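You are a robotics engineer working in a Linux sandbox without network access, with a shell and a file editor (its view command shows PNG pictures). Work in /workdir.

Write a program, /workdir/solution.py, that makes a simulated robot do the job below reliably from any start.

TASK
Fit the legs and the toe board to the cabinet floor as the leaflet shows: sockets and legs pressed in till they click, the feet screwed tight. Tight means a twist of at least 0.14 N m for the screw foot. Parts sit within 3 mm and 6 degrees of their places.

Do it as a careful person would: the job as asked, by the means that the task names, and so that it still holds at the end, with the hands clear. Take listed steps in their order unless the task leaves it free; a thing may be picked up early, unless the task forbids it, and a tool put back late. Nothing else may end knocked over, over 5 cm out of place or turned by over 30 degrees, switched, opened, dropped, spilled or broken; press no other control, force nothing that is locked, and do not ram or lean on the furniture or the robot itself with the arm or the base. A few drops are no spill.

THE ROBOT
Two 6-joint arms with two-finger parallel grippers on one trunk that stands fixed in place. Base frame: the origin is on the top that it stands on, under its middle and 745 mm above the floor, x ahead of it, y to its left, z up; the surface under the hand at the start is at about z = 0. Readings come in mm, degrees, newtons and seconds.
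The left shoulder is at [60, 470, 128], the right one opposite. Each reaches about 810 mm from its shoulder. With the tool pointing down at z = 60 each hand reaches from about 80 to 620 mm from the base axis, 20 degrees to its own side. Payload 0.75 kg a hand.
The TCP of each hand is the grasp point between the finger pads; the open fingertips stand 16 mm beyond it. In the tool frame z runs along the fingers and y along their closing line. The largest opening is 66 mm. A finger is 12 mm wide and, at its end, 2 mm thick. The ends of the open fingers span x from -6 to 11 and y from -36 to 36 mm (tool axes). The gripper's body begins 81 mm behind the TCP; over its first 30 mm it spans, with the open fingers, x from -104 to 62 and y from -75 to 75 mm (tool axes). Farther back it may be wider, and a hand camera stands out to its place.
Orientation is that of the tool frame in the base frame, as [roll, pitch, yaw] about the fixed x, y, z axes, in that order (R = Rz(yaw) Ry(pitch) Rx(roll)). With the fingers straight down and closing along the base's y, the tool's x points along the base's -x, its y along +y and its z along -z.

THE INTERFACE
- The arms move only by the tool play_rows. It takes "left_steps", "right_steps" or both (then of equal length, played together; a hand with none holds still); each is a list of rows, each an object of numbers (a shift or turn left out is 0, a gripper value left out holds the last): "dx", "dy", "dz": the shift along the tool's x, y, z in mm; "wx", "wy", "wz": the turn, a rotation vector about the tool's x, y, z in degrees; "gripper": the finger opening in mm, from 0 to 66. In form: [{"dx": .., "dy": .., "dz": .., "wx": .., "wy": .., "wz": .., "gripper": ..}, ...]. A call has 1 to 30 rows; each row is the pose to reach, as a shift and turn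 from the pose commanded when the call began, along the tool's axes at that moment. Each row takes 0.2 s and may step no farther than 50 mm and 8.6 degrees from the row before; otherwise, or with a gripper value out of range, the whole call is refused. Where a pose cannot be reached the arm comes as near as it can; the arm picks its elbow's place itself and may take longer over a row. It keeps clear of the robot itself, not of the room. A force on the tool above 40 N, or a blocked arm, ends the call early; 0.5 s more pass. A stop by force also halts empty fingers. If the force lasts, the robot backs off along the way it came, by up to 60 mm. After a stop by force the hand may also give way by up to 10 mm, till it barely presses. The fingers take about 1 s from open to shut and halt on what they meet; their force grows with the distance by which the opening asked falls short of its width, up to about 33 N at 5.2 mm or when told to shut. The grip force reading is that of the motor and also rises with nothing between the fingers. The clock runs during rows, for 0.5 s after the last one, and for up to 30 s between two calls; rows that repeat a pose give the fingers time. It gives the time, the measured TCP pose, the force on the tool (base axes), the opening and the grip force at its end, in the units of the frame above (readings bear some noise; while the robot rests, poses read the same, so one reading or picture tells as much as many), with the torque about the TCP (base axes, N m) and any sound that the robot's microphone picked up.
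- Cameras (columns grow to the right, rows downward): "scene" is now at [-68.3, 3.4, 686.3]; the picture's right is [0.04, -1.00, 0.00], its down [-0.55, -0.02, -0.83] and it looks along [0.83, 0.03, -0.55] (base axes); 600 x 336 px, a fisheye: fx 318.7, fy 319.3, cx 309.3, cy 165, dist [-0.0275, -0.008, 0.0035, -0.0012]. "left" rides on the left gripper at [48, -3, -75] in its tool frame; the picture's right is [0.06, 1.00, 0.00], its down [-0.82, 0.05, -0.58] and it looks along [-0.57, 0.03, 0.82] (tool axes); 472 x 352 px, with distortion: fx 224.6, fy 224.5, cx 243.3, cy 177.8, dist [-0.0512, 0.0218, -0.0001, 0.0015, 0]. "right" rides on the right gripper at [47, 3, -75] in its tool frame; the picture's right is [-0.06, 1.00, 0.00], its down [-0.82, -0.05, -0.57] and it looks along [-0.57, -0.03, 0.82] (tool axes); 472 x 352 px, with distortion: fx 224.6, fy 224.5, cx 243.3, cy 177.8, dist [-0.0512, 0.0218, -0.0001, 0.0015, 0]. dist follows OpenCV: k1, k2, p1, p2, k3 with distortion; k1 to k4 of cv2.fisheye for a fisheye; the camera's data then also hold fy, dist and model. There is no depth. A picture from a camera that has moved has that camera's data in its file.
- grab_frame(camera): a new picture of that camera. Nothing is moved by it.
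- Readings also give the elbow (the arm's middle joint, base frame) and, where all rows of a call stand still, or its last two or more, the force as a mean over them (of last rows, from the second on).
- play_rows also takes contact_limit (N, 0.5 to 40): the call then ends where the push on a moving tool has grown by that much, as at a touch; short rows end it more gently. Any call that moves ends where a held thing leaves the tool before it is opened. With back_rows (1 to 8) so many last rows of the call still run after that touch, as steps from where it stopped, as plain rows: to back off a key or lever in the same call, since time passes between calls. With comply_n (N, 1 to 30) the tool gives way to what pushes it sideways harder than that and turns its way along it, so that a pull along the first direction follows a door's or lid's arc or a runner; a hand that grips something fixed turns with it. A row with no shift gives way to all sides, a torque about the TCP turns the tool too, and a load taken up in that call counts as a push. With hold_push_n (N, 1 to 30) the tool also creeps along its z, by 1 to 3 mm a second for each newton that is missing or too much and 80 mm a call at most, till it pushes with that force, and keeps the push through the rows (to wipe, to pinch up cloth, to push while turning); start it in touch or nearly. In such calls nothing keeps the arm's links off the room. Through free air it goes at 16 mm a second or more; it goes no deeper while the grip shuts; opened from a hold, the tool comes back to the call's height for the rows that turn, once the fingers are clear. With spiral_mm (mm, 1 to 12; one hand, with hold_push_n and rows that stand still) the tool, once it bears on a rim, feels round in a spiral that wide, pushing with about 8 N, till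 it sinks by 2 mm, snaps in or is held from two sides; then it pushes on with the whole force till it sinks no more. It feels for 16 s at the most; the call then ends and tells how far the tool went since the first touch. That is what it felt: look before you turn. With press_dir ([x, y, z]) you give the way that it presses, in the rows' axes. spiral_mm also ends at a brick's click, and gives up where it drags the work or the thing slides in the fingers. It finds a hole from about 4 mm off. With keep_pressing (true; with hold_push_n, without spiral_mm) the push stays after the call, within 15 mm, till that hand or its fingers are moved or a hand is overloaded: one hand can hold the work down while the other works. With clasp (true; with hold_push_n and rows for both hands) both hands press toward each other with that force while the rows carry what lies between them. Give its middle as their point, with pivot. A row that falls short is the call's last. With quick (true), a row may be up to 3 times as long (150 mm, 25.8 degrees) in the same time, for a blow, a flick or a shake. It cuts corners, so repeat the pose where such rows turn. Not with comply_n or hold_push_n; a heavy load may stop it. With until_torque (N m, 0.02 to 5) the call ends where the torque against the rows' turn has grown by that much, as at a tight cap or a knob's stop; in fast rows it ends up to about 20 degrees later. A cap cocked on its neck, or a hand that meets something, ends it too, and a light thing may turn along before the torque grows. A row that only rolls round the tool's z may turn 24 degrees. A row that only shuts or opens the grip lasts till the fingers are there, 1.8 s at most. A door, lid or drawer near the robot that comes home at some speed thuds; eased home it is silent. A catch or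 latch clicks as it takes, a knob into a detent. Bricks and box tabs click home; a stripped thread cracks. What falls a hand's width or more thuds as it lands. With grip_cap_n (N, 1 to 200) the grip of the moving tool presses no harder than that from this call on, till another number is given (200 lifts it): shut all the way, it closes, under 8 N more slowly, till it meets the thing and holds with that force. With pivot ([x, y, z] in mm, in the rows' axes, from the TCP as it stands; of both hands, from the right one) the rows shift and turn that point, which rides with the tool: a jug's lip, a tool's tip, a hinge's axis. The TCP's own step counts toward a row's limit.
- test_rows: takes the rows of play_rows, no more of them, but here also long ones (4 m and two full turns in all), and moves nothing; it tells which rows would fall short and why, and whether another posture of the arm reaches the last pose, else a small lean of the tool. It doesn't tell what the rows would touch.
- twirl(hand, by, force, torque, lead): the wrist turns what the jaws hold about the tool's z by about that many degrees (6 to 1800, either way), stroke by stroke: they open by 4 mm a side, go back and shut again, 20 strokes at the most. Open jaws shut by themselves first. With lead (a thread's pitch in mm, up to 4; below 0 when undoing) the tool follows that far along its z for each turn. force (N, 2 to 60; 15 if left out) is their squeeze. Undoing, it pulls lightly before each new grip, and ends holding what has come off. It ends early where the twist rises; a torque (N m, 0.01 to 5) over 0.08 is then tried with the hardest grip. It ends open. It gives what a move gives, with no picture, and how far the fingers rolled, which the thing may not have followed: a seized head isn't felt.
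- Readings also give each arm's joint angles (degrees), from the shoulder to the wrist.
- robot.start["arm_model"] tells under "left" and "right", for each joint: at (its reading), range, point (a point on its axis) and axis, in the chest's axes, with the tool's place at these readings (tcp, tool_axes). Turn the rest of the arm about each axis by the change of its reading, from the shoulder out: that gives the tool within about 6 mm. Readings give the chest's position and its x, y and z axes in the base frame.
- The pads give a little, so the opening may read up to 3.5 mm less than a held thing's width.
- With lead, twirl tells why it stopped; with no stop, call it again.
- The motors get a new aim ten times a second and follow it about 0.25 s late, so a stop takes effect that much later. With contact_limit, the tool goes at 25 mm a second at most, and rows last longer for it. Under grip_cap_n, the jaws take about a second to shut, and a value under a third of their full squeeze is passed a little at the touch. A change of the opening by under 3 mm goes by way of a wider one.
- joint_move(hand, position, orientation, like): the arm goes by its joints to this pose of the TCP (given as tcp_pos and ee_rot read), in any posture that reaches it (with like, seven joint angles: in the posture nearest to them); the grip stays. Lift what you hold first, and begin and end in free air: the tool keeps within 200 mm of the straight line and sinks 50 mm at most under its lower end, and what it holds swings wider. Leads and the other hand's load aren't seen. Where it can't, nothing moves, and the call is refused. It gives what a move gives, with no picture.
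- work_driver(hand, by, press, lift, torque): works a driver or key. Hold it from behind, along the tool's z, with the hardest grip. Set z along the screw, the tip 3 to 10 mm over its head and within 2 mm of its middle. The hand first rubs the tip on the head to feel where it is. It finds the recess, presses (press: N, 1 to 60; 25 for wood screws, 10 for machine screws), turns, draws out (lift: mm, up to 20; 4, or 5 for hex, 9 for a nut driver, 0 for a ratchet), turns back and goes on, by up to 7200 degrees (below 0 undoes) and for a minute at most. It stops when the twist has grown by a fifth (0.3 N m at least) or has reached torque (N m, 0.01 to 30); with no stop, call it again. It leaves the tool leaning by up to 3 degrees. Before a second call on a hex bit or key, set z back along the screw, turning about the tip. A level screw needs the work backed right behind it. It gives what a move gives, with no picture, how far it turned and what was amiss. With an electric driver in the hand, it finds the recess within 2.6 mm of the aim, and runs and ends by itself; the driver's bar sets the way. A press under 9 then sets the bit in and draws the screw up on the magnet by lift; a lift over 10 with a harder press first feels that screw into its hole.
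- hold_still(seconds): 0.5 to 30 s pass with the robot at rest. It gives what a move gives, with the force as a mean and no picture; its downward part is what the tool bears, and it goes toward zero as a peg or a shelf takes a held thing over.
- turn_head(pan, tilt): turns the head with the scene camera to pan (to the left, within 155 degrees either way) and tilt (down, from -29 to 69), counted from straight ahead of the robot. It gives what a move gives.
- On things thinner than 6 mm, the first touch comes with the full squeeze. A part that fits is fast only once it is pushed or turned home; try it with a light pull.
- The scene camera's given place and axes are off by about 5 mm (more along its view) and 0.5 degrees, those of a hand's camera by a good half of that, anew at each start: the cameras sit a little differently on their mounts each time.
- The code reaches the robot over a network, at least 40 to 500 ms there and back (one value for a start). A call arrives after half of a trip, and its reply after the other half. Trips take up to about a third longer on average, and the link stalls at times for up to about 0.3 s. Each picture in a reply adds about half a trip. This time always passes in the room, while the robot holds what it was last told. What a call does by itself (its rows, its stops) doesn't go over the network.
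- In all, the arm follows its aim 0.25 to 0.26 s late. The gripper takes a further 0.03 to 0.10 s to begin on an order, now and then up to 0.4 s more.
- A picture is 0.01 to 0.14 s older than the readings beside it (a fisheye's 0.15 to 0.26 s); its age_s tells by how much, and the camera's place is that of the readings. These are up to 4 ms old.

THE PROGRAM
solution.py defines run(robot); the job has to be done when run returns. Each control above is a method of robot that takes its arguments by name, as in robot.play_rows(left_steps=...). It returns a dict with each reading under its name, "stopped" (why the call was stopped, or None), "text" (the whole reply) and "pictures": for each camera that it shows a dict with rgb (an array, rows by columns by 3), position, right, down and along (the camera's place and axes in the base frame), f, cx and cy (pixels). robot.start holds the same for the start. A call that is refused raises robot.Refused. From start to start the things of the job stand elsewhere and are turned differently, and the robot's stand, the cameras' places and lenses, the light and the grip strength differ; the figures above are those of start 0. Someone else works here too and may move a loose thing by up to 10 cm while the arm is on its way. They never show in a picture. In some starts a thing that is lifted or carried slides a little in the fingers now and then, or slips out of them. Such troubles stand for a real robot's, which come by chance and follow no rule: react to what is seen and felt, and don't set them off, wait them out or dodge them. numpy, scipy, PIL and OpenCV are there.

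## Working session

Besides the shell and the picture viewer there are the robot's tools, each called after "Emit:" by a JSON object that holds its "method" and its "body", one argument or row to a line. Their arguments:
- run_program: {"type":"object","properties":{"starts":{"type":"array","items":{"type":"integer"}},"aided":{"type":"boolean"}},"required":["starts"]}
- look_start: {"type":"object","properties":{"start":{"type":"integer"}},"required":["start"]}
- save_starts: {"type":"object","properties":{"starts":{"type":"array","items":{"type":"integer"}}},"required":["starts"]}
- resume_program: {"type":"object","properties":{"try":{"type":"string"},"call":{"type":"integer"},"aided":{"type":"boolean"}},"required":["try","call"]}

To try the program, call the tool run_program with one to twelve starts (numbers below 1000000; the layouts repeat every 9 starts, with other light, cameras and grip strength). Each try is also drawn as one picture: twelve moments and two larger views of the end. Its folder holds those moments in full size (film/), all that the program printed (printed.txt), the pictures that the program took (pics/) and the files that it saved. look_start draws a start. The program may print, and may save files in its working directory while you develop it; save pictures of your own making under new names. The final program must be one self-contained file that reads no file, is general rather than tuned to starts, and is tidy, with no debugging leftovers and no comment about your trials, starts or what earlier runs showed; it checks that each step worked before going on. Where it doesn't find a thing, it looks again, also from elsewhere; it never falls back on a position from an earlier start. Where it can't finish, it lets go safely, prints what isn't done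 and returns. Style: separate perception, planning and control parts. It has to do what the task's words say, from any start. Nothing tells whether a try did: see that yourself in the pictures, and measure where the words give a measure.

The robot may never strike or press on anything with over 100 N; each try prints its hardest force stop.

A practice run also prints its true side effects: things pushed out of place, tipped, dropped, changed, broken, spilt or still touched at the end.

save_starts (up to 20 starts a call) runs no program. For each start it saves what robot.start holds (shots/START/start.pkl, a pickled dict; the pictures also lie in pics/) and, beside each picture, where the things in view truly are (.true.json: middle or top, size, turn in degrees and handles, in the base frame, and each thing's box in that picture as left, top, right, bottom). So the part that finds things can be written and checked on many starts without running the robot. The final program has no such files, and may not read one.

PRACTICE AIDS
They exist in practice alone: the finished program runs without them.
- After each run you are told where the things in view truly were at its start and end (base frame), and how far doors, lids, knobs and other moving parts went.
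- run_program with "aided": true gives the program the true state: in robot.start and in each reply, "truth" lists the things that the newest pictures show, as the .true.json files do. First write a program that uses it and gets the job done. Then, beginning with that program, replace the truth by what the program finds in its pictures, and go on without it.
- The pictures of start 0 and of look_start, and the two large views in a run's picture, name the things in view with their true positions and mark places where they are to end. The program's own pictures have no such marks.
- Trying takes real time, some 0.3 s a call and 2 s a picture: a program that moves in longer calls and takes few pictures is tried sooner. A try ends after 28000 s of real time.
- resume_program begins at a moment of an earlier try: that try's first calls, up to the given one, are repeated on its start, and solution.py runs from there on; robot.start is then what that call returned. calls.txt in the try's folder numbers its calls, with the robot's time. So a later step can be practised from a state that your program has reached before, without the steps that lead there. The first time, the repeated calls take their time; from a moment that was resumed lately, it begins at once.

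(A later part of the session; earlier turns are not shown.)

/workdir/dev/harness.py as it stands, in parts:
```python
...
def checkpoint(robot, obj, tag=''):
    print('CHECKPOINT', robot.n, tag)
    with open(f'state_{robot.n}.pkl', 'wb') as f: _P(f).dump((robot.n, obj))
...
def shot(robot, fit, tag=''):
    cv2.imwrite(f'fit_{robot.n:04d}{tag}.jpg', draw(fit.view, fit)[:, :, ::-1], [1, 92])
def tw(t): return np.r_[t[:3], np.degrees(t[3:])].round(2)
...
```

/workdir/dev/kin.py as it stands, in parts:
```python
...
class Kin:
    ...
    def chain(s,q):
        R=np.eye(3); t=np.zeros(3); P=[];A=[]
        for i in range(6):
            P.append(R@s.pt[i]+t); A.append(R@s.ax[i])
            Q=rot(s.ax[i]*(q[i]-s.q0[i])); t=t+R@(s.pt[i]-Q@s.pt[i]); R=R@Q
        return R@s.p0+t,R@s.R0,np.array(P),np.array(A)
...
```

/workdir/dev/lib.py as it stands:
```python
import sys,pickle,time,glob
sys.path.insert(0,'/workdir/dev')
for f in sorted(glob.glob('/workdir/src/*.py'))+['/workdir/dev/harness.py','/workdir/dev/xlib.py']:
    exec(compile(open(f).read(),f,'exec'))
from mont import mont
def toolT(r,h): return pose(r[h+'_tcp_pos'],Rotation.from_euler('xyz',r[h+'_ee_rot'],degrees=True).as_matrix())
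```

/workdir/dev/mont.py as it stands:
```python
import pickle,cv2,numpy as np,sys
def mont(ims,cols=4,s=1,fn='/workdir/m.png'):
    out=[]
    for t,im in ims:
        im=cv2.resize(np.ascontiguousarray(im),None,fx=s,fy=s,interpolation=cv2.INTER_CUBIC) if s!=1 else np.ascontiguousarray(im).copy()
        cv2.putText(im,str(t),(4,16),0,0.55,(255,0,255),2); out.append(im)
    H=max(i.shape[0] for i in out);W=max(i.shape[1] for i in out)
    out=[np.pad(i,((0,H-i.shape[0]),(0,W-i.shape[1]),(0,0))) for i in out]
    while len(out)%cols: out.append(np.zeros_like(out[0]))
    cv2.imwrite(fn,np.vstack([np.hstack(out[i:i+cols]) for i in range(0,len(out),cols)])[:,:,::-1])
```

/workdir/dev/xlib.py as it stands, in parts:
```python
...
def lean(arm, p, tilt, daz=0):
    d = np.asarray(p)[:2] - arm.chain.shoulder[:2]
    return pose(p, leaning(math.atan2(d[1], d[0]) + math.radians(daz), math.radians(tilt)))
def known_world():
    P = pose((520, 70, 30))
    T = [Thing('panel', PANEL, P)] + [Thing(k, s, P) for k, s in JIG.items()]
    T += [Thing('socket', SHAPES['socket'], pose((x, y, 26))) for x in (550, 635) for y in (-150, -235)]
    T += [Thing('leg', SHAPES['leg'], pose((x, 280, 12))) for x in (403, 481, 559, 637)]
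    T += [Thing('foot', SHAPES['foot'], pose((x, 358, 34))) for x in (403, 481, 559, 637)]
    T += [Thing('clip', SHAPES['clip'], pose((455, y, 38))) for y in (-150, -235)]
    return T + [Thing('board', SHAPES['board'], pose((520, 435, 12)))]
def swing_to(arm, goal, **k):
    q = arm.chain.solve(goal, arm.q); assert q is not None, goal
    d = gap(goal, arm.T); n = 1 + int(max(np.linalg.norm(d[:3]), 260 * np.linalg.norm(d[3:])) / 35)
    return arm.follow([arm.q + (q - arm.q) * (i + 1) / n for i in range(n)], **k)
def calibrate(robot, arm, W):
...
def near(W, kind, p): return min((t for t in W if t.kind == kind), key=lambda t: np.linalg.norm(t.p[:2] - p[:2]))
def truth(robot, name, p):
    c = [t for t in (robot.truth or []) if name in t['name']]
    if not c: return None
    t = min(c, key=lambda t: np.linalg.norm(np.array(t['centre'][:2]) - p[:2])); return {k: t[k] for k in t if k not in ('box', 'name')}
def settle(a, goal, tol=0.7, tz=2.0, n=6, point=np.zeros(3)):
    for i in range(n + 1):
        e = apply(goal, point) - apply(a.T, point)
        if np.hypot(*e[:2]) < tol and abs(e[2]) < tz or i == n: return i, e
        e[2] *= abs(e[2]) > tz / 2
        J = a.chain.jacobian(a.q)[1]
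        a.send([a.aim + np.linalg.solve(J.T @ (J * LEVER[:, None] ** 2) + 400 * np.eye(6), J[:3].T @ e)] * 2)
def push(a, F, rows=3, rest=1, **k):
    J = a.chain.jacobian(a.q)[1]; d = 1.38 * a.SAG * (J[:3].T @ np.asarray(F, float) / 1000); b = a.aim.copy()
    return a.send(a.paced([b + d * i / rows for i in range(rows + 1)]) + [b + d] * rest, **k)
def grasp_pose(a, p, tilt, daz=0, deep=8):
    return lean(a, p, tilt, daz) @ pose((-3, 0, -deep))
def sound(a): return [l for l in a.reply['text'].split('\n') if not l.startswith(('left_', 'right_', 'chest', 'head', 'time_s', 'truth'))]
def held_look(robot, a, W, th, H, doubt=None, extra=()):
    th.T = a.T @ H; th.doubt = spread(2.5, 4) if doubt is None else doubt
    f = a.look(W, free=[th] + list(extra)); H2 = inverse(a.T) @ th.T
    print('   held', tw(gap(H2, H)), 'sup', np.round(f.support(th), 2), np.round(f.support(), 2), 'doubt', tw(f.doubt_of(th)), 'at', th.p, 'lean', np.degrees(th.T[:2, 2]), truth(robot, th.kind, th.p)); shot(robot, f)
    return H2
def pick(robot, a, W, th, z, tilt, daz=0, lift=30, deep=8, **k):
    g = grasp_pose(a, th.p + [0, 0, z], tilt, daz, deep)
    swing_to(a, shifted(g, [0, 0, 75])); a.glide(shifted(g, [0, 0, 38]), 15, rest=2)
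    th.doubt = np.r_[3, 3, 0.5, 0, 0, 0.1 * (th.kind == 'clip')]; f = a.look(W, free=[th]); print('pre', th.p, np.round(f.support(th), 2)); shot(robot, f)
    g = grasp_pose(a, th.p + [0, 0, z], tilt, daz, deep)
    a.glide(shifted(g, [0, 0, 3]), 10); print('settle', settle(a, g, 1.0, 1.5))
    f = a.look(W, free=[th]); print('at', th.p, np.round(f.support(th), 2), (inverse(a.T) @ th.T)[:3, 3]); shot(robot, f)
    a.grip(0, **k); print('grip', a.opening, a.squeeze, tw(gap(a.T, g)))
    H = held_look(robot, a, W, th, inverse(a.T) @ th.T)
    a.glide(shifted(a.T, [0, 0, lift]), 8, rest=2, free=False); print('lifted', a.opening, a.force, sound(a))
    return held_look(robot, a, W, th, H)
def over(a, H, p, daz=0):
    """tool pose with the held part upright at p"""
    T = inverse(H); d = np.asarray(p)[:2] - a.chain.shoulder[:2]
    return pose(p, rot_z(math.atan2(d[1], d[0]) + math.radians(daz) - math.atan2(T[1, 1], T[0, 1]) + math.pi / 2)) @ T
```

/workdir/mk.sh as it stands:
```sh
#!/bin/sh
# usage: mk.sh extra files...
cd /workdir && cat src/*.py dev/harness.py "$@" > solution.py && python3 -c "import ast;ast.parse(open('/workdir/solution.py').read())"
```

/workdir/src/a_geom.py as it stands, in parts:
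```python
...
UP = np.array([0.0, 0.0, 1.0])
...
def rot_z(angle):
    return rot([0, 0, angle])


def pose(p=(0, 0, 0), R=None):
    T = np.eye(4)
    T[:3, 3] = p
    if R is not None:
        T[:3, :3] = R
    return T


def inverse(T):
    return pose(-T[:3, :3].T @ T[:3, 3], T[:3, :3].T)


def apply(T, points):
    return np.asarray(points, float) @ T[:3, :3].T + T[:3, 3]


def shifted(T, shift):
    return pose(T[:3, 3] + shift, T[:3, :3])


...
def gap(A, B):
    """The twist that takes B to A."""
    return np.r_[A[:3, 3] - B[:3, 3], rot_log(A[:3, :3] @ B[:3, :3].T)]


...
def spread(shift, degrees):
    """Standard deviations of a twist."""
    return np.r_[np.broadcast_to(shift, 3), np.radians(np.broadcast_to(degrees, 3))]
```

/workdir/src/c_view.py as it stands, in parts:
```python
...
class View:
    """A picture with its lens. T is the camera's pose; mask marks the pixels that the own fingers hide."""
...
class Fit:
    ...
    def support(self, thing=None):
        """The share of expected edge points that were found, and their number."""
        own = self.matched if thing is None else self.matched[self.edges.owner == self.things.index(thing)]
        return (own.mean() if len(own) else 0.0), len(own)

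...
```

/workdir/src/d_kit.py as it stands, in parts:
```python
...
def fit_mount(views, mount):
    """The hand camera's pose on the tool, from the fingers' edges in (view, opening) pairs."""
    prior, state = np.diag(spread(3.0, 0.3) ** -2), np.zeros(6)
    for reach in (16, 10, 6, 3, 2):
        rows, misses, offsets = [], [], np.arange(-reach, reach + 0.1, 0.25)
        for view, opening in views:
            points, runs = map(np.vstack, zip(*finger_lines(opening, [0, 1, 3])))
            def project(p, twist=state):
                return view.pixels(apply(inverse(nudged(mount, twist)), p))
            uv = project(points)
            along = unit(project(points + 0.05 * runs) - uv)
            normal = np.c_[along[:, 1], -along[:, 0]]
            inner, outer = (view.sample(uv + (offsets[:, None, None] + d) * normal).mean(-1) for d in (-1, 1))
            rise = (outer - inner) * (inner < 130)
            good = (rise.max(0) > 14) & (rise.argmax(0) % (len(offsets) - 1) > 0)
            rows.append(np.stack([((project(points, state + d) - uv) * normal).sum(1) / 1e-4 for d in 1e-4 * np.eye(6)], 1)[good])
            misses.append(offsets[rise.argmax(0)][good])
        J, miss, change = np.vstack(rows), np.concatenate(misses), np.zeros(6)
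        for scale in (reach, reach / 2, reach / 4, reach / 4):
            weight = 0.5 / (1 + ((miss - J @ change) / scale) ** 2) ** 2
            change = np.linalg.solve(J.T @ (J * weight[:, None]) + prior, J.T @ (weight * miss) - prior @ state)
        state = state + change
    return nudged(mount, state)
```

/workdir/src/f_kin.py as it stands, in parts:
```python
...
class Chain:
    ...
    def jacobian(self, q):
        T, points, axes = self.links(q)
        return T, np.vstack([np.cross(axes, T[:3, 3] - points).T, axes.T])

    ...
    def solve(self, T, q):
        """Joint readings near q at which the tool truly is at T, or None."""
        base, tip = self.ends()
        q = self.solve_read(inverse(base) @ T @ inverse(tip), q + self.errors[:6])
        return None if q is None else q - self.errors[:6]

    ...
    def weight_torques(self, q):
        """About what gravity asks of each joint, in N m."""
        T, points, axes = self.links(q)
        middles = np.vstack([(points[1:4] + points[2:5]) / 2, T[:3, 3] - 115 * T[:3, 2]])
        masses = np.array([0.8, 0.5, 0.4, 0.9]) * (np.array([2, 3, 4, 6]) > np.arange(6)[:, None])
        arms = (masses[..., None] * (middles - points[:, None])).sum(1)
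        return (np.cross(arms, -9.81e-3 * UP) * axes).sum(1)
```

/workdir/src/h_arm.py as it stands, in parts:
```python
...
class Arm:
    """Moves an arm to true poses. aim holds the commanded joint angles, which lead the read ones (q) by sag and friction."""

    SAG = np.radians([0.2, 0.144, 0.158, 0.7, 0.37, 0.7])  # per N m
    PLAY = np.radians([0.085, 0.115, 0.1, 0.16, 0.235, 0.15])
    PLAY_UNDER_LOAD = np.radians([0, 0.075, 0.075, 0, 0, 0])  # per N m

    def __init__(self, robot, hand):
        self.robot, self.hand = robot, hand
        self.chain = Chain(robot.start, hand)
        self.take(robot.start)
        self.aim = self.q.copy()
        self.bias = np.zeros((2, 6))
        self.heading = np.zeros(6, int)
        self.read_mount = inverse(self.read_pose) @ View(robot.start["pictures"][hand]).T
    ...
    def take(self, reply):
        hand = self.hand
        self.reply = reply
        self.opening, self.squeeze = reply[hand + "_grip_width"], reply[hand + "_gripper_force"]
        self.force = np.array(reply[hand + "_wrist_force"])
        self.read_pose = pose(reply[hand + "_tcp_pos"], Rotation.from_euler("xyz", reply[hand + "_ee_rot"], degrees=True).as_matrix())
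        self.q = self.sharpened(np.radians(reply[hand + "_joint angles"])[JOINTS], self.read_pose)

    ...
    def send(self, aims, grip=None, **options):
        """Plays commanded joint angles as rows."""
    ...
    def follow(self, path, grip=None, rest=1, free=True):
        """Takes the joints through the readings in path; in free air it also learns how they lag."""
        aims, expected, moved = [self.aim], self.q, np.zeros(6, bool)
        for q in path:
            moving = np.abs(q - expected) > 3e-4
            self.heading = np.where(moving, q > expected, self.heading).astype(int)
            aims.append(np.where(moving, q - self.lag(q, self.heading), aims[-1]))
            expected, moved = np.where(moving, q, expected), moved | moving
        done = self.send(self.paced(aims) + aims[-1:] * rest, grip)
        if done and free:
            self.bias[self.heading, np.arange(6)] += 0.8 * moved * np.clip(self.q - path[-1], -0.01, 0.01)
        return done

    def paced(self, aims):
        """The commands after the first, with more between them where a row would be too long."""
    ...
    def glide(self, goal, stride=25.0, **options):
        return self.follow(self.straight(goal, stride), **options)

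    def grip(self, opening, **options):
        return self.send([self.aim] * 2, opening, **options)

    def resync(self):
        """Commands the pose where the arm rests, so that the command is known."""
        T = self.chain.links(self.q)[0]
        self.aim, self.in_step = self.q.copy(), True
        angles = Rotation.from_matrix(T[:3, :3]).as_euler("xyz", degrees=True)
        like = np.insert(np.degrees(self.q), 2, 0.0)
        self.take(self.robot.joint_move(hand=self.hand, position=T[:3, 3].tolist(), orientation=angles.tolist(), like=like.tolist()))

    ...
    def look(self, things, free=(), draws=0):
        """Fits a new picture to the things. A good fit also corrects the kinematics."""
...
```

```bash
cd /workdir; python3 - <<'E'
import json,glob
for s in range(18):
    o=[]
    for f in sorted(glob.glob(f'shots/{s}/pics/*.true.json')):
        for t in json.load(open(f))['things']:
            if 'leaflet' in t['name']: o.append((t['centre'],t['size'],t['yaw']))
    print(s,o[:1])
E
cd dev; cat > v3.py <<'E'
from lib import *
ims=[]
for s in range(9):
    st=pickle.load(open(f'/workdir/shots/{s}/start.pkl','rb')); ims.append((s,st['pictures']['scene']['rgb']))
mont(ims,3,1.1)
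E
python3 v3.py
```

```text
0 [([174.0, 25.0, 133.0], [420.0, 193.0, 265.0], 90.0)]
1 [([176.0, 58.0, 133.0], [420.0, 193.0, 265.0], 93.0)]
2 [([177.0, 20.0, 133.0], [420.0, 193.0, 265.0], 89.0)]
3 [([176.0, -11.0, 133.0], [420.0, 193.0, 265.0], 89.0)]
4 [([179.0, 61.0, 133.0], [420.0, 193.0, 265.0], 88.0)]
5 [([170.0, 123.0, 133.0], [420.0, 193.0, 265.0], 93.0)]
6 [([179.0, 187.0, 133.0], [420.0, 193.0, 265.0], 88.0)]
7 []
8 []
9 [([174.0, 25.0, 133.0], [420.0, 193.0, 265.0], 90.0)]
10 [([176.0, 58.0, 133.0], [420.0, 193.0, 265.0], 93.0)]
11 [([177.0, 20.0, 133.0], [420.0, 193.0, 265.0], 89.0)]
12 [([176.0, -11.0, 133.0], [420.0, 193.0, 265.0], 89.0)]
13 [([179.0, 61.0, 133.0], [420.0, 193.0, 265.0], 88.0)]
14 [([170.0, 123.0, 133.0], [420.0, 193.0, 265.0], 93.0)]
15 []
16 []
17 [([171.0, 172.0, 133.0], [420.0, 193.0, 265.0], 90.0)]
```

View /workdir/m.png

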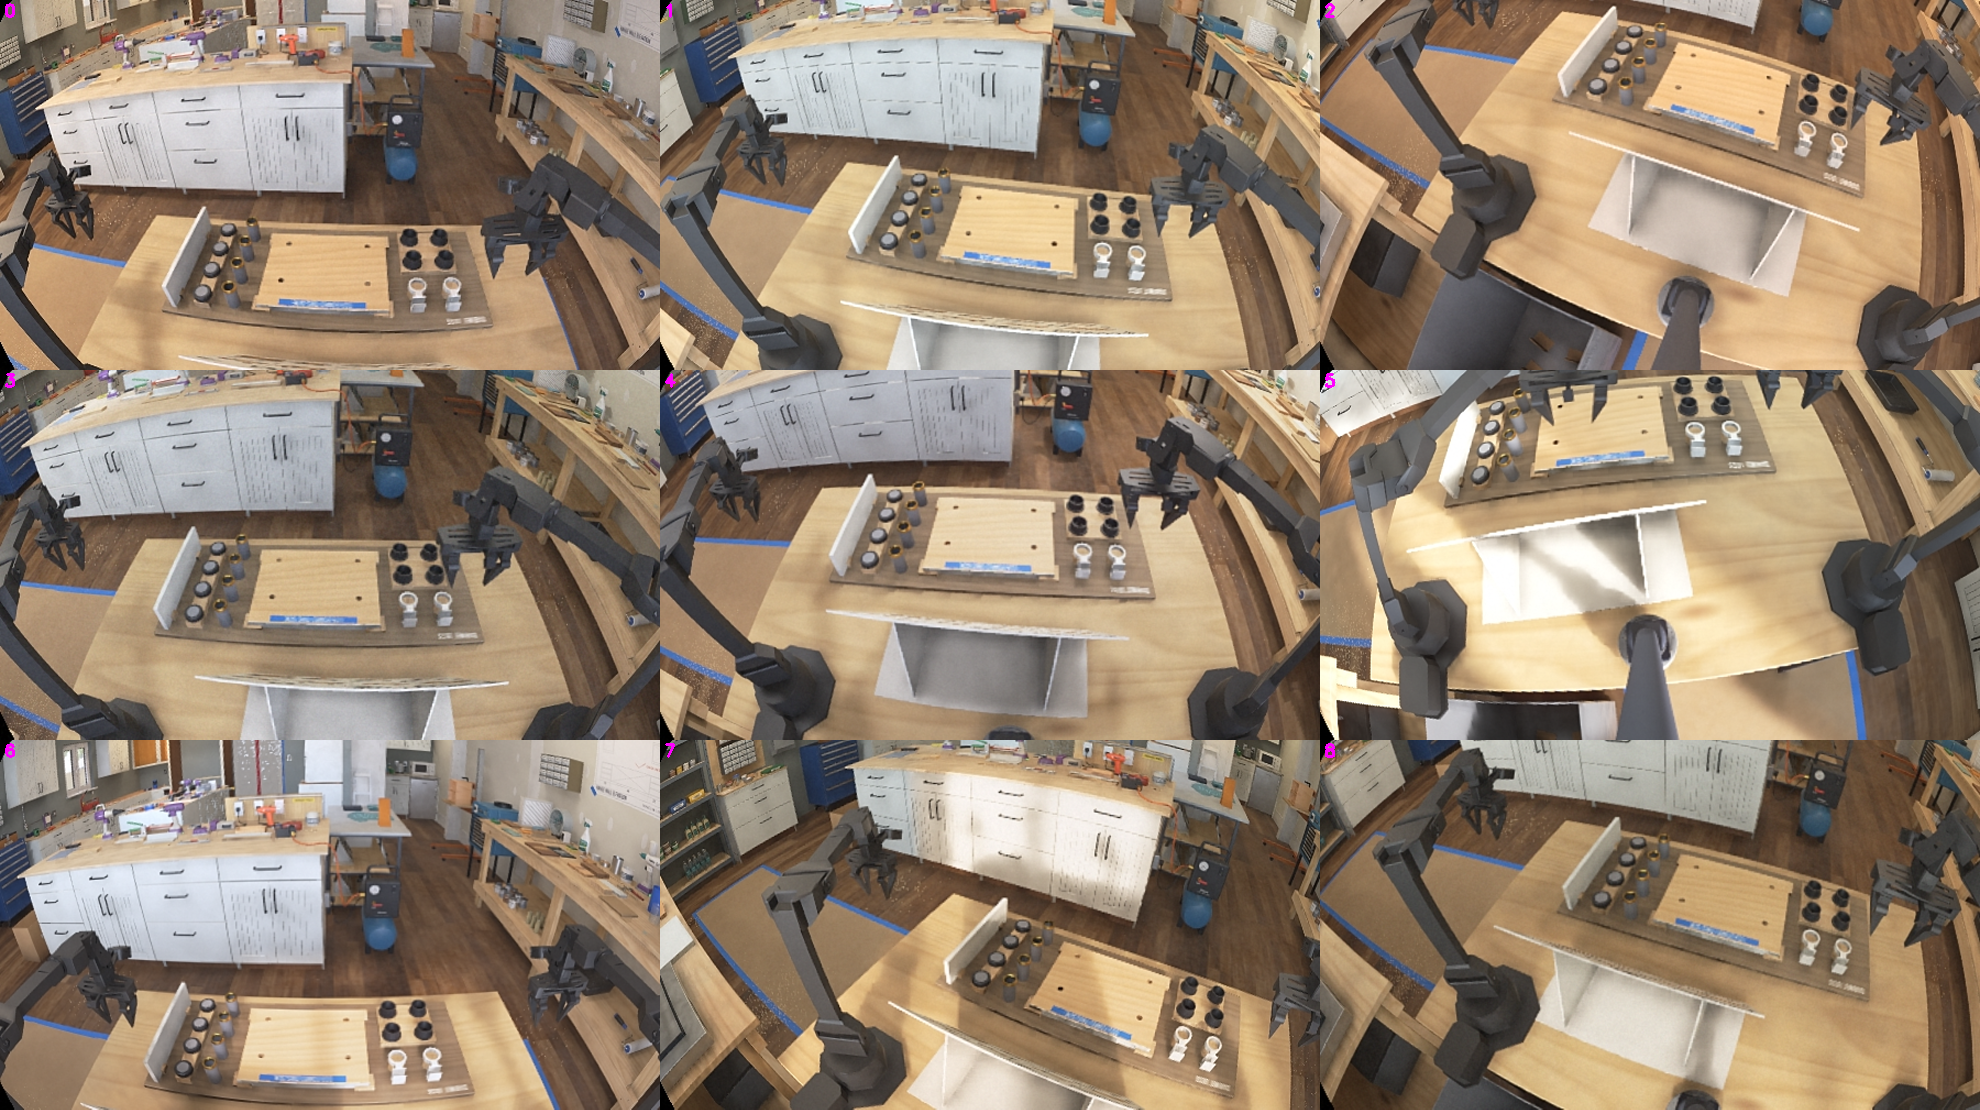

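```bash
cd /workdir/dev; cat > v3.py <<'E'
from lib import *
ims=[]
def crop(s,p,r=70):
    st=pickle.load(open(f'/workdir/shots/{s}/start.pkl','rb')); v=View(st['pictures']['scene']); h=p
    T=toolT(st,h); u=v.project(apply(T,[0,0,-80])).astype(int); im=(255*(st['pictures']['scene']['rgb']/255.)**0.55).astype(np.uint8)
    im=np.pad(im,((r,r),(r,r),(0,0)))[u[1]:u[1]+2*r,u[0]:u[0]+2*r]; k=4.6
    im=cv2.resize(im,None,fx=k,fy=k,interpolation=cv2.INTER_CUBIC)
    C=np.array(list(itertools.product((-104,62),(-75,75),(-81,-111))),float); uv=(v.project(apply(T,C))-u+r+0.5)*k
    for i,j in itertools.combinations(range(8),2):
        if i^j in(1,2,4): cv2.line(im,tuple(uv[i].astype(int).tolist()),tuple(uv[j].astype(int).tolist()),(0,255,0),1)
    ims.append((s,im))
crop(3,'right'); crop(1,'right'); crop(6,'left'); crop(8,'right'); crop(7,'left'); crop(6,'right')
mont(ims,3,1)
E
python3 v3.py
```

```text
(no output)
```

View /workdir/m.png

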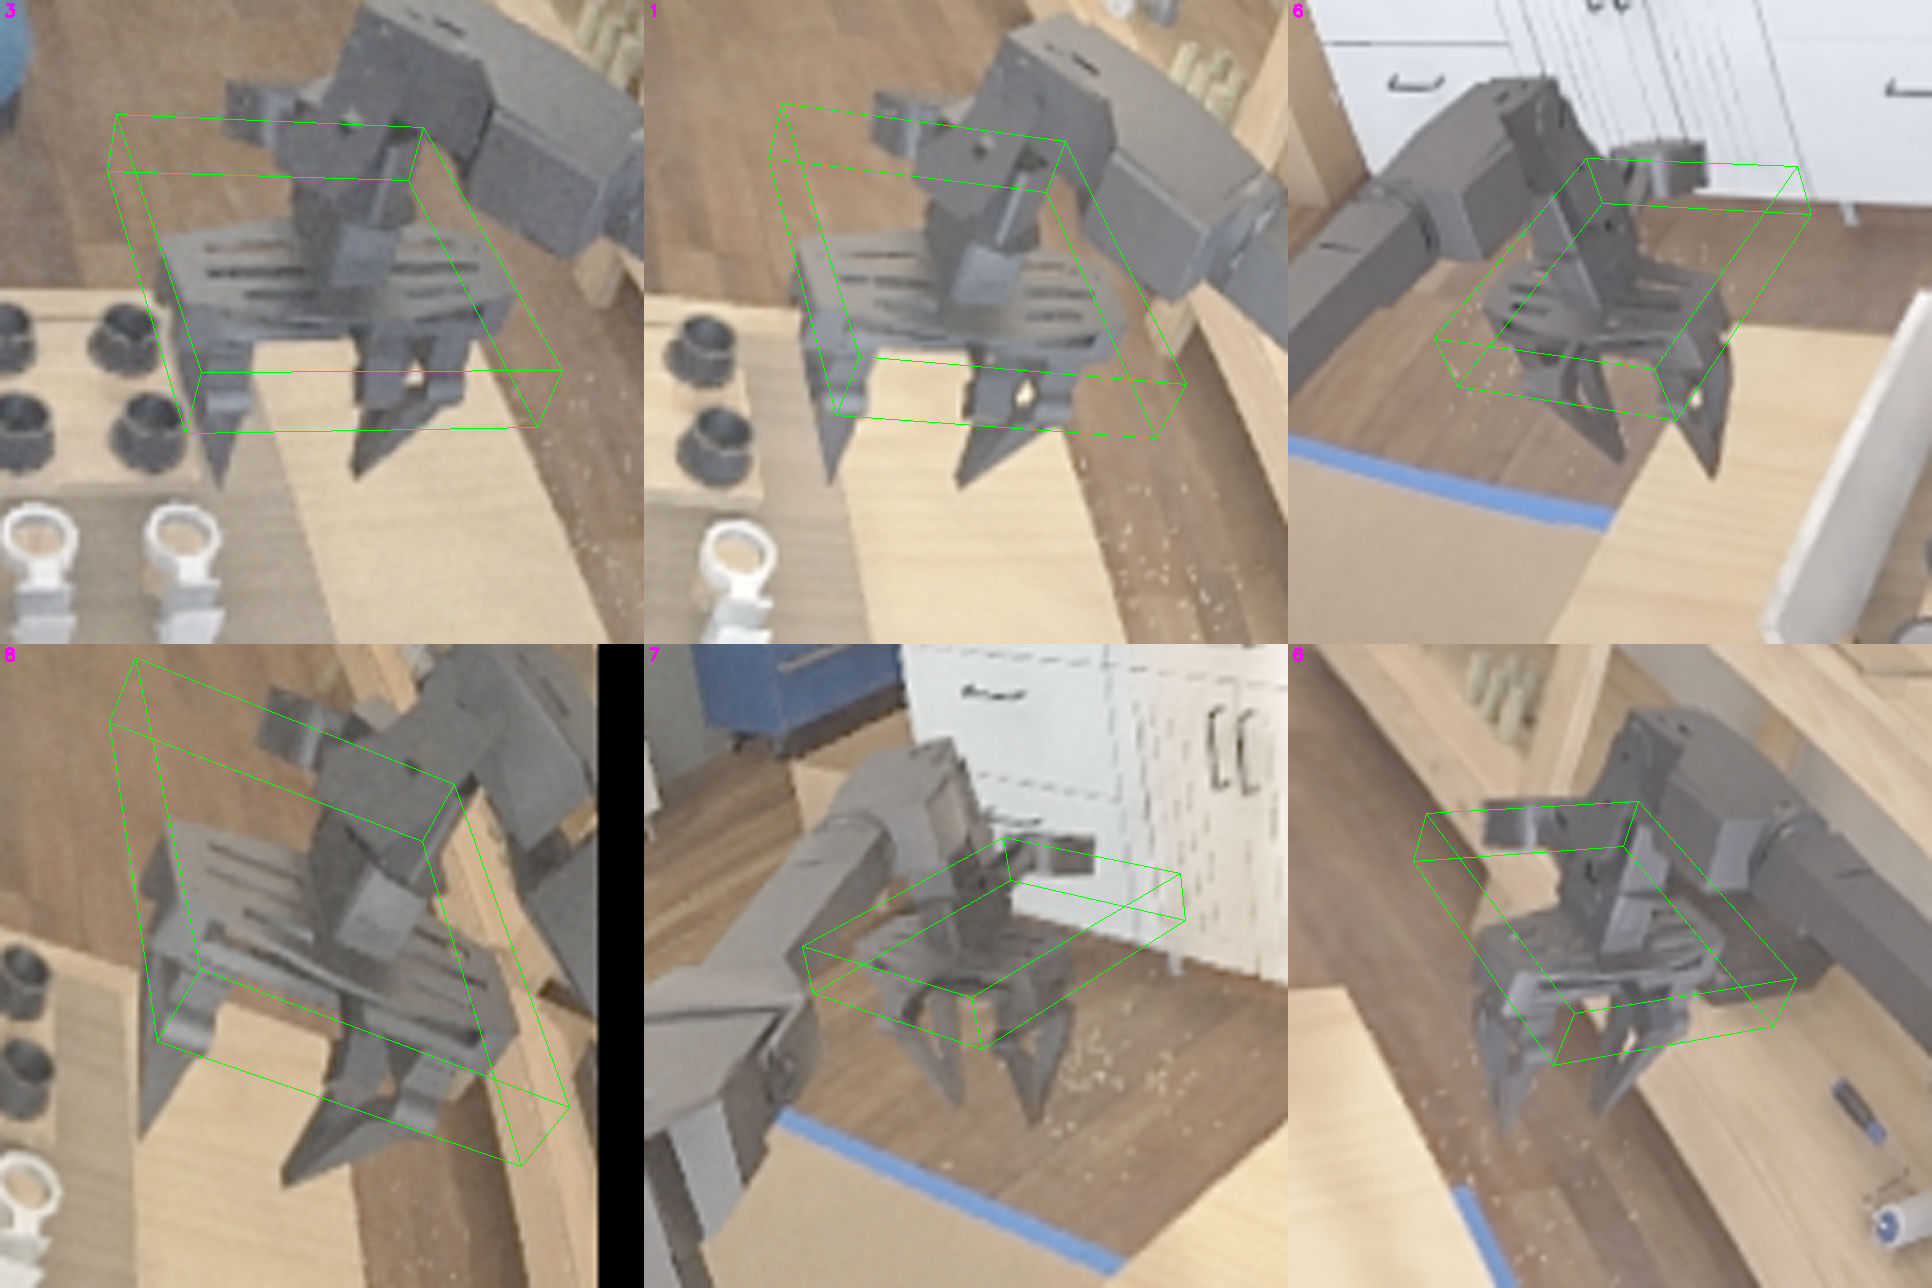

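```bash
cd /workdir && python3 - <<'E'
s=open('src/h_arm.py').read()
s=s.replace('''    SAG = np.radians([0.2, 0.144, 0.158, 0.7, 0.37, 0.7])  # per N m
    PLAY = np.radians([0.085, 0.115, 0.1, 0.16, 0.235, 0.15])
    PLAY_UNDER_LOAD = np.radians([0, 0.075, 0.075, 0, 0, 0])  # per N m
''','''    SAG = np.radians([0.22, 0.2, 0.22, 0.9, 0.45, 0.9])  # per N m
    PLAY = np.radians([0.085, 0.115, 0.1, 0.13, 0.18, 0.08])
    PLAY_UNDER_LOAD = np.radians([0, 0.1, 0.08, 0, 0, 0])  # per N m
''')
s=s.replace('''self.bias[self.heading, np.arange(6)] += 0.8 * moved * np.clip(self.q - path[-1], -0.01, 0.01)''','''self.bias[self.heading, np.arange(6)] += 0.15 * moved * np.clip(self.q - path[-1], -0.01, 0.01)''')
s=s.replace('''            expected, moved = np.where(moving, q, expected), moved | moving
''','''            expected = np.where(moving, q, expected)
        moved = np.abs(path[-1] - self.q) > 0.02
''').replace("aims, expected, moved = [self.aim], self.q, np.zeros(6, bool)","aims, expected = [self.aim], self.q")
s=s.replace('''    def grip(self''','''    def yielding(self, q, force):
        """How much the commands must lead the readings for the tool to push with a force."""
        return self.SAG * (self.chain.jacobian(q)[1][:3].T @ force) / 1000

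    def grip(self''')
open('src/h_arm.py','w').write(s)
s=open('src/f_kin.py').read()
s=s.replace("[0.8, 0.5, 0.4, 0.9]","[0.58, 0.36, 0.29, 0.65]")
open('src/f_kin.py','w').write(s)
s=open('src/d_kit.py').read()
s=s.replace("for reach in (16, 10, 6, 3, 2):","for reach in (24, 16, 10, 6, 3, 2):")
open('src/d_kit.py','w').write(s)
s=open('dev/xlib.py').read()
s=s[:s.index('def push(')]+'''def push(a, F, rows=3, rest=1, **k):
    d = a.yielding(a.q, np.asarray(F, float)); b = a.aim.copy()
    return a.send(a.paced([b + d * i / rows for i in range(rows + 1)]) + [b + d] * rest, **k)
def grasp_pose(a, p, tilt, daz=0):
    """the finger's lowest corner at p"""
    return lean(a, p, tilt, daz) @ pose((-3.5 - 4.9 * min(1, tilt / 25), 0, -16))
def sound(a): return [l for l in a.reply['text'].split('\\n') if not l.startswith(('left', 'right', 'chest', 'head', 'time_s', 'truth'))]
def tr(robot, th):
    t = truth(robot, th.kind, th.p); return t and (t['centre'], t['foot_top_z'], t['yaw'], t['tilt'])
def held_look(robot, a, W, th, H, doubt=None, draws=1000):
    th.T = a.T @ H; th.doubt = spread(2, 3) if doubt is None else doubt
    f = a.look(W, free=[th], draws=draws); H2 = inverse(a.T) @ th.T
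    print(f'   [{robot.n}] held', tw(gap(H2, H)), 'sup', np.round(f.support(th), 2), np.round(f.support(), 2), 'at', th.p, 'lean', np.degrees(th.T[:2, 2]), tr(robot, th)); shot(robot, f)
    robot.log.append((robot.n, 'state', {}, dict(hand=a.hand, cam=f.view.T, tool=a.T, mount=a.mount, opening=a.opening, W=[(t.kind, t.T.copy()) for t in W], held=W.index(th))))
    return H2
def seen(robot, a, W, th, doubt=None, tag='seen'):
    th.doubt = spread(2, 3) if doubt is None else doubt
    f = a.look(W, free=[th], draws=1000); shot(robot, f)
    print(f'   [{robot.n}]', tag, th.kind, th.p, 'lean', np.degrees(th.T[:2, 2]), np.round(f.support(th), 2), tr(robot, th))
    robot.log.append((robot.n, 'state', {}, dict(hand=a.hand, cam=f.view.T, tool=a.T, mount=a.mount, opening=a.opening, W=[(t.kind, t.T.copy()) for t in W], held=None)))
def travel(a, goal, z=175, **k):
    def up(T):
        for h in np.arange(z, T[2, 3], -10):
            U = shifted(T, [0, 0, h - T[2, 3]]); q = a.chain.solve(U, a.q)
            if q is not None and q[2] > math.radians(26): return U
        return T
    A, B = up(a.T), up(goal)
    if A[2, 3] > a.T[2, 3] + 3: a.glide(A, 25, rest=0, **k)
    swing_to(a, B, rest=0, **k); a.glide(goal, 20, rest=2, **k)
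def pick(robot, a, W, th, z, tilt, daz=0, lift=30, opening=66, doubt=None, **k):
    g = grasp_pose(a, th.p + [0, 0, z], tilt, daz)
    travel(a, shifted(g, [0, 0, 38]), grip=opening)
    seen(robot, a, W, th, np.r_[2, 2, 0.5, 0, 0, 0.05 * (th.kind == 'clip')] if doubt is None else doubt, 'pre')
    g = grasp_pose(a, th.p + [0, 0, z], tilt, daz)
    a.glide(shifted(g, [0, 0, 2]), 10); print('settle', settle(a, g, 1.2, 1.5, 3))
    H = inverse(a.T) @ th.T
    a.grip(0, **k); print('grip', a.opening, a.squeeze, tw(gap(a.T, g)))
    H = held_look(robot, a, W, th, H)
    a.glide(shifted(a.T, [0, 0, lift]), 8, rest=2, free=False); print('lifted', a.opening, a.force, sound(a))
    return held_look(robot, a, W, th, H)
def over(a, H, p, daz=0):
    """tool pose with the held part upright at p"""
    T = inverse(H); d = np.asarray(p)[:2] - a.chain.shoulder[:2]
    return pose(p, rot_z(math.atan2(d[1], d[0]) + math.radians(daz) - math.atan2(T[1, 1], T[0, 1]) + math.pi / 2)) @ T
def bear(a, goal, F, trim=np.zeros(3), rows=3, rest=1):
    """command for the tool at goal, coming from above, pushing down with F"""
    q = a.chain.solve(shifted(goal, trim), a.q); a.heading = (a.chain.solve(shifted(goal, trim - 5 * UP), q) > q).astype(int)
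    lag = a.lag(q, a.heading); lag[[0, 3, 5]] = a.SAG[[0, 3, 5]] * a.chain.weight_torques(q)[[0, 3, 5]]
    d = q - lag + a.yielding(q, -F * UP) - a.aim; b = a.aim.copy()
    return a.send(a.paced([b + d * i / rows for i in range(rows + 1)]) + [b + d] * rest)
def enter(robot, a, H, seat, entry, tipz, off=(0, 0), daz=0, goal=None):
    """seat: where the part's origin ends; entry: height of the origin above it at first touch"""
    g = over(a, H, seat + [*off, 0], daz) if goal is None else shifted(goal, [*off, 0]); tip = apply(H, [0, 0, tipz])
    a.glide(shifted(g, [0, 0, entry + 3]), 6, free=False); n, e = settle(a, shifted(g, [0, 0, entry + 2.5]), 0.9, 2, 4, tip)
    bear(a, shifted(g, [0, 0, entry - 6]), 2, rows=4)
    p = apply(a.T, tip) - seat - [0, 0, tipz]; print('  enter', off, 'settle', n, e, '->', p, a.force, sound(a))
    return p
def press(robot, a, H, seat, forces=(6, 12, 18, 24, 30, 35), daz=0, goal=None, extra=1):
    g = over(a, H, seat, daz) if goal is None else goal; trim = np.zeros(3); heard = False
    for F in forces:
        ok = bear(a, g, F, trim); e = apply(a.T, [3, 0, 10]) - apply(g, [3, 0, 10]); trim[:2] -= e[:2]
        print('    press', F, e, a.force, a.opening, sound(a))
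        if heard: extra -= 1
        heard |= any('heard' in l for l in sound(a))
        if not ok or heard and extra <= 0: break
    return heard
def unload(a):
    q = a.q.copy(); d = q - a.SAG * a.chain.weight_torques(q) - a.aim; b = a.aim.copy()
    a.send(a.paced([b + d * i / 3 for i in range(4)]) + [b + d])
def release(robot, a, W, th, opening=66, up=40, doubt=None):
    unload(a); T = a.T; a.grip(opening); print('  released', tw(gap(a.T, T)), sound(a)); a.glide(shifted(T, [0, 0, up]), 10, rest=2); seen(robot, a, W, th, doubt, 'after')
    if not a.in_step: a.resync()
'''
open('dev/xlib.py','w').write(s)
E
cat > dev/x4.py <<'E'


NR, FR, NL, FL = (np.array([x, y, 30.]) for x, y in ((475, -35), (605, -35), (475, 175), (605, 175)))
def carry(robot, a, W, th, H, seat, h, daz=0):
    travel(a, over(a, H, seat + [0, 0, h], daz), z=190 if th.kind != 'socket' else 130)
    return held_look(robot, a, W, th, H)
def socket_to(robot, a, W, s, hole, tilt, mode='press', doubt=None):
    H = pick(robot, a, W, s, 5.5, tilt, doubt=doubt); H = carry(robot, a, W, s, H, hole, 22)
    for i in range(3):
        if enter(robot, a, H, hole, 12, -12)[2] < 11.3: break
    if mode == 'press': press(robot, a, H, hole)
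    if mode == 'hold':
        for F in (12, 22, 30):
            a.send([a.aim] * 8, hold_push_n=F, press_dir=(a.read_pose[:3, :3].T @ -UP).tolist()); a.in_step = False; a.aim = a.q.copy()
            print('    hold', F, (a.T @ H)[:3, 3] - hole, a.force, sound(a))
            if any('heard' in l for l in sound(a)): break
        held_look(robot, a, W, s, H); a.grip(66); a.resync(); print('resynced', (a.T @ H)[:3, 3] - hole)
    else: held_look(robot, a, W, s, H)
    release(robot, a, W, s)
def leg_to(robot, a, W, l, hole, tilt, offs=((0, 0),), z=46):
    H = pick(robot, a, W, l, z, tilt, opening=54); seat = hole + [0, 0, 3]; H = carry(robot, a, W, l, H, seat, 32)
    for off in offs[:-1]: enter(robot, a, H, seat, 22, 0, off)
    for i in range(4):
        if enter(robot, a, H, seat, 22, 0)[2] < 20.5: break
    H = held_look(robot, a, W, l, H)
    press(robot, a, H, seat, (3, 8, 14, 20, 26, 31, 35)); held_look(robot, a, W, l, H)
    release(robot, a, W, l, 54, 50)
def park(a): travel(a, lean(a, [400, 300 if a.hand == 'left' else -280, 220], 10), z=200)
def foot_to(robot, a, W, f, hole, tilt, offs=((0, 0),), daz=0):
    H = pick(robot, a, W, f, 2.5, tilt, opening=62, daz=20, lift=35); seat = hole + [0, 0, 71]; H = carry(robot, a, W, f, H, seat, 30, daz)
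    for off in offs[:-1]: enter(robot, a, H, seat, 19, -19, off, daz)
    for i in range(3):
        if enter(robot, a, H, seat, 19, -19, daz=daz)[2] < 18: break
    bear(a, over(a, H, seat + [0, 0, 8], daz), 3); print('  foot down', (a.T @ H)[:3, 3] - seat, a.force)
    return held_look(robot, a, W, f, H)
def main(robot):
    which = {2.1: 0, 9.2: 1, 20.1: 2, 1.0: 3, 3.7: 4, -0.9: 6}[robot.start['head pan, tilt'][0]]
    print(_os.getcwd(), which)
    W = known_world(); robot.turn_head(pan=6, tilt=55)
    A = {h: Arm(robot, h) for h in ('right', 'left')}; R, L = A['right'], A['left']
    S = [near(W, 'socket', np.array(p)) for p in ((550, -150), (550, -235), (635, -150), (635, -235))]
    leg = [t for t in W if t.kind == 'leg']; foot = [t for t in W if t.kind == 'foot']
    if which == 6:
        def leaf():
            robot.grab_frame(camera='scene'); return [(t['centre'], t['yaw'], t['tilt']) for t in robot.truth if 'leaflet' in t['name']]
        print(leaf()); L.resync(); L.glide(shifted(L.T, [0, 0, 60]))
        for az in (-18, -26, -34, -50):
            sh = 15
            q = np.radians([-az, sh, 45, 0, 60, 0]); n = 8; L.follow([L.q + (np.r_[L.q[0], q[1:]] - L.q) * (i + 1) / n for i in range(n)]); L.follow([L.q + (q - L.q) * (i + 1) / n for i in range(n)])
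            before = leaf()
            for sh in range(27, 58, 3):
                q = np.radians([-az, sh, 70 - sh, 0, 25, 0]); L.follow([L.q + (q - L.q) * (i + 1) / 4 for i in range(4)])
                now = leaf(); print(az, sh, np.degrees(L.q - q)[:3], L.T[:3, 3], L.force, now)
                if now != before or abs(np.degrees(L.q - q)[1]) > 1: break
        return
    calibrate(robot, R, W)
    if which == 4:
        R.grip(0)
        for t in (58, 68, 78):
            p = [520, -20, 100]; travel(R, lean(R, p, t), z=120); R.look(W)
            for z in range(84, 20, -8):
                g = lean(R, [520, -20, z], t); R.glide(g, 4, free=False); print('tilt', t, z, R.T[:3, 3], tw(gap(R.T, g))[3:], R.force)
                if R.T[2, 3] > z + 9: break
        travel(R, lean(R, [470, -60, 150], 30), z=150)
        socket_to(robot, R, W, S[0], NR, 30, 'hold')
        return
    if which == 1:
        socket_to(robot, R, W, S[0], NR, 30, 'loose'); park(R); calibrate(robot, L, W)
        socket_to(robot, L, W, S[0], NL, 45, doubt=spread(2, 3))
        leg_to(robot, L, W, leg[0], NL, 10); checkpoint(robot, (A, W))
        H = foot_to(robot, L, W, foot[0], NL, 0, ((0, 0),)); checkpoint(robot, (A, W, H)); unload(L)
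        for i in range(14):
            L.take(robot.twirl(hand='left', by=180, force=10, torque=0.14 if i < 10 else 0.14 * (i - 8), lead=3)); L.aim = L.q.copy()
            print('twirl', i, L.T[:3, 3], L.opening, L.reply['left_moment'], sound(L)); seen(robot, L, W, foot[0])
        return
    if which == 0:
        socket_to(robot, R, W, S[0], NR, 30); park(R); calibrate(robot, L, W)
        leg_to(robot, L, W, leg[0], NR, 42); checkpoint(robot, (A, W))
        H = foot_to(robot, L, W, foot[0], NR, 42, daz=25); checkpoint(robot, (A, W, H)); f = foot[0]
        p = (L.T @ H)[:3, 3].copy(); p[:2] = NR[:2]
        for i in range(24):
            path = [L.q]
            for az in np.linspace(25, -25, 8)[1:]: path.append(L.chain.solve(over(L, H, p - 2 * UP, az), path[-1]))
            L.follow(path[1:], free=False); print('stroke', i, (L.T @ H)[:3, 3], L.opening, L.reply['left_moment'], L.force, sound(L))
            if i % 2: held_look(robot, L, W, f, H)
            p[2] = (L.T @ H)[2, 3]; L.grip(60); path = [L.q]
            for az in np.linspace(-25, 25, 8)[1:]: path.append(L.chain.solve(over(L, H, p, az), path[-1]))
            L.follow(path[1:], free=False); L.grip(0, grip_cap_n=10)
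        return
    if which == 2:
        socket_to(robot, R, W, S[2], FR, 47); socket_to(robot, R, W, S[0], NR, 25); park(R); calibrate(robot, L, W)
        leg_to(robot, L, W, leg[0], FR, 56, ((1.5, 1.5), (-2, 2), (0, 0)), z=48)
        return
    if which == 3:
        socket_to(robot, R, W, S[0], NR, 40); park(R); calibrate(robot, L, W)
        leg_to(robot, L, W, leg[0], NR, 40, ((2, 0), (0, 3), (0, 0))); park(L)
        c = near(W, 'clip', np.array([455, -150])); H = pick(robot, R, W, c, 2, 35, daz=-15, opening=60, lift=20)
        seat = NR + [0, 0, 25]; g = pose(seat) @ inverse(H); travel(R, shifted(g, [0, 0, 56])); H = held_look(robot, R, W, c, H); g = pose(seat) @ inverse(H)
        checkpoint(robot, (A, W, H))
        for off in ((2, 0), (0, 1.2)): enter(robot, R, H, seat, 46, 0, off, goal=g)
        for i in range(5):
            if enter(robot, R, H, seat, 46, 0, goal=g)[2] < 44: break
        for h in (30, 20, 10, 0):
            bear(R, shifted(g, [0, 0, h]), 2); print('   clip', h, (R.T @ H)[:3, 3] - seat, R.force, sound(R))
        held_look(robot, R, W, c, H); release(robot, R, W, c, 60, 60)
E
./mk.sh dev/xlib.py dev/x4.py
```

```text
(no output)
```

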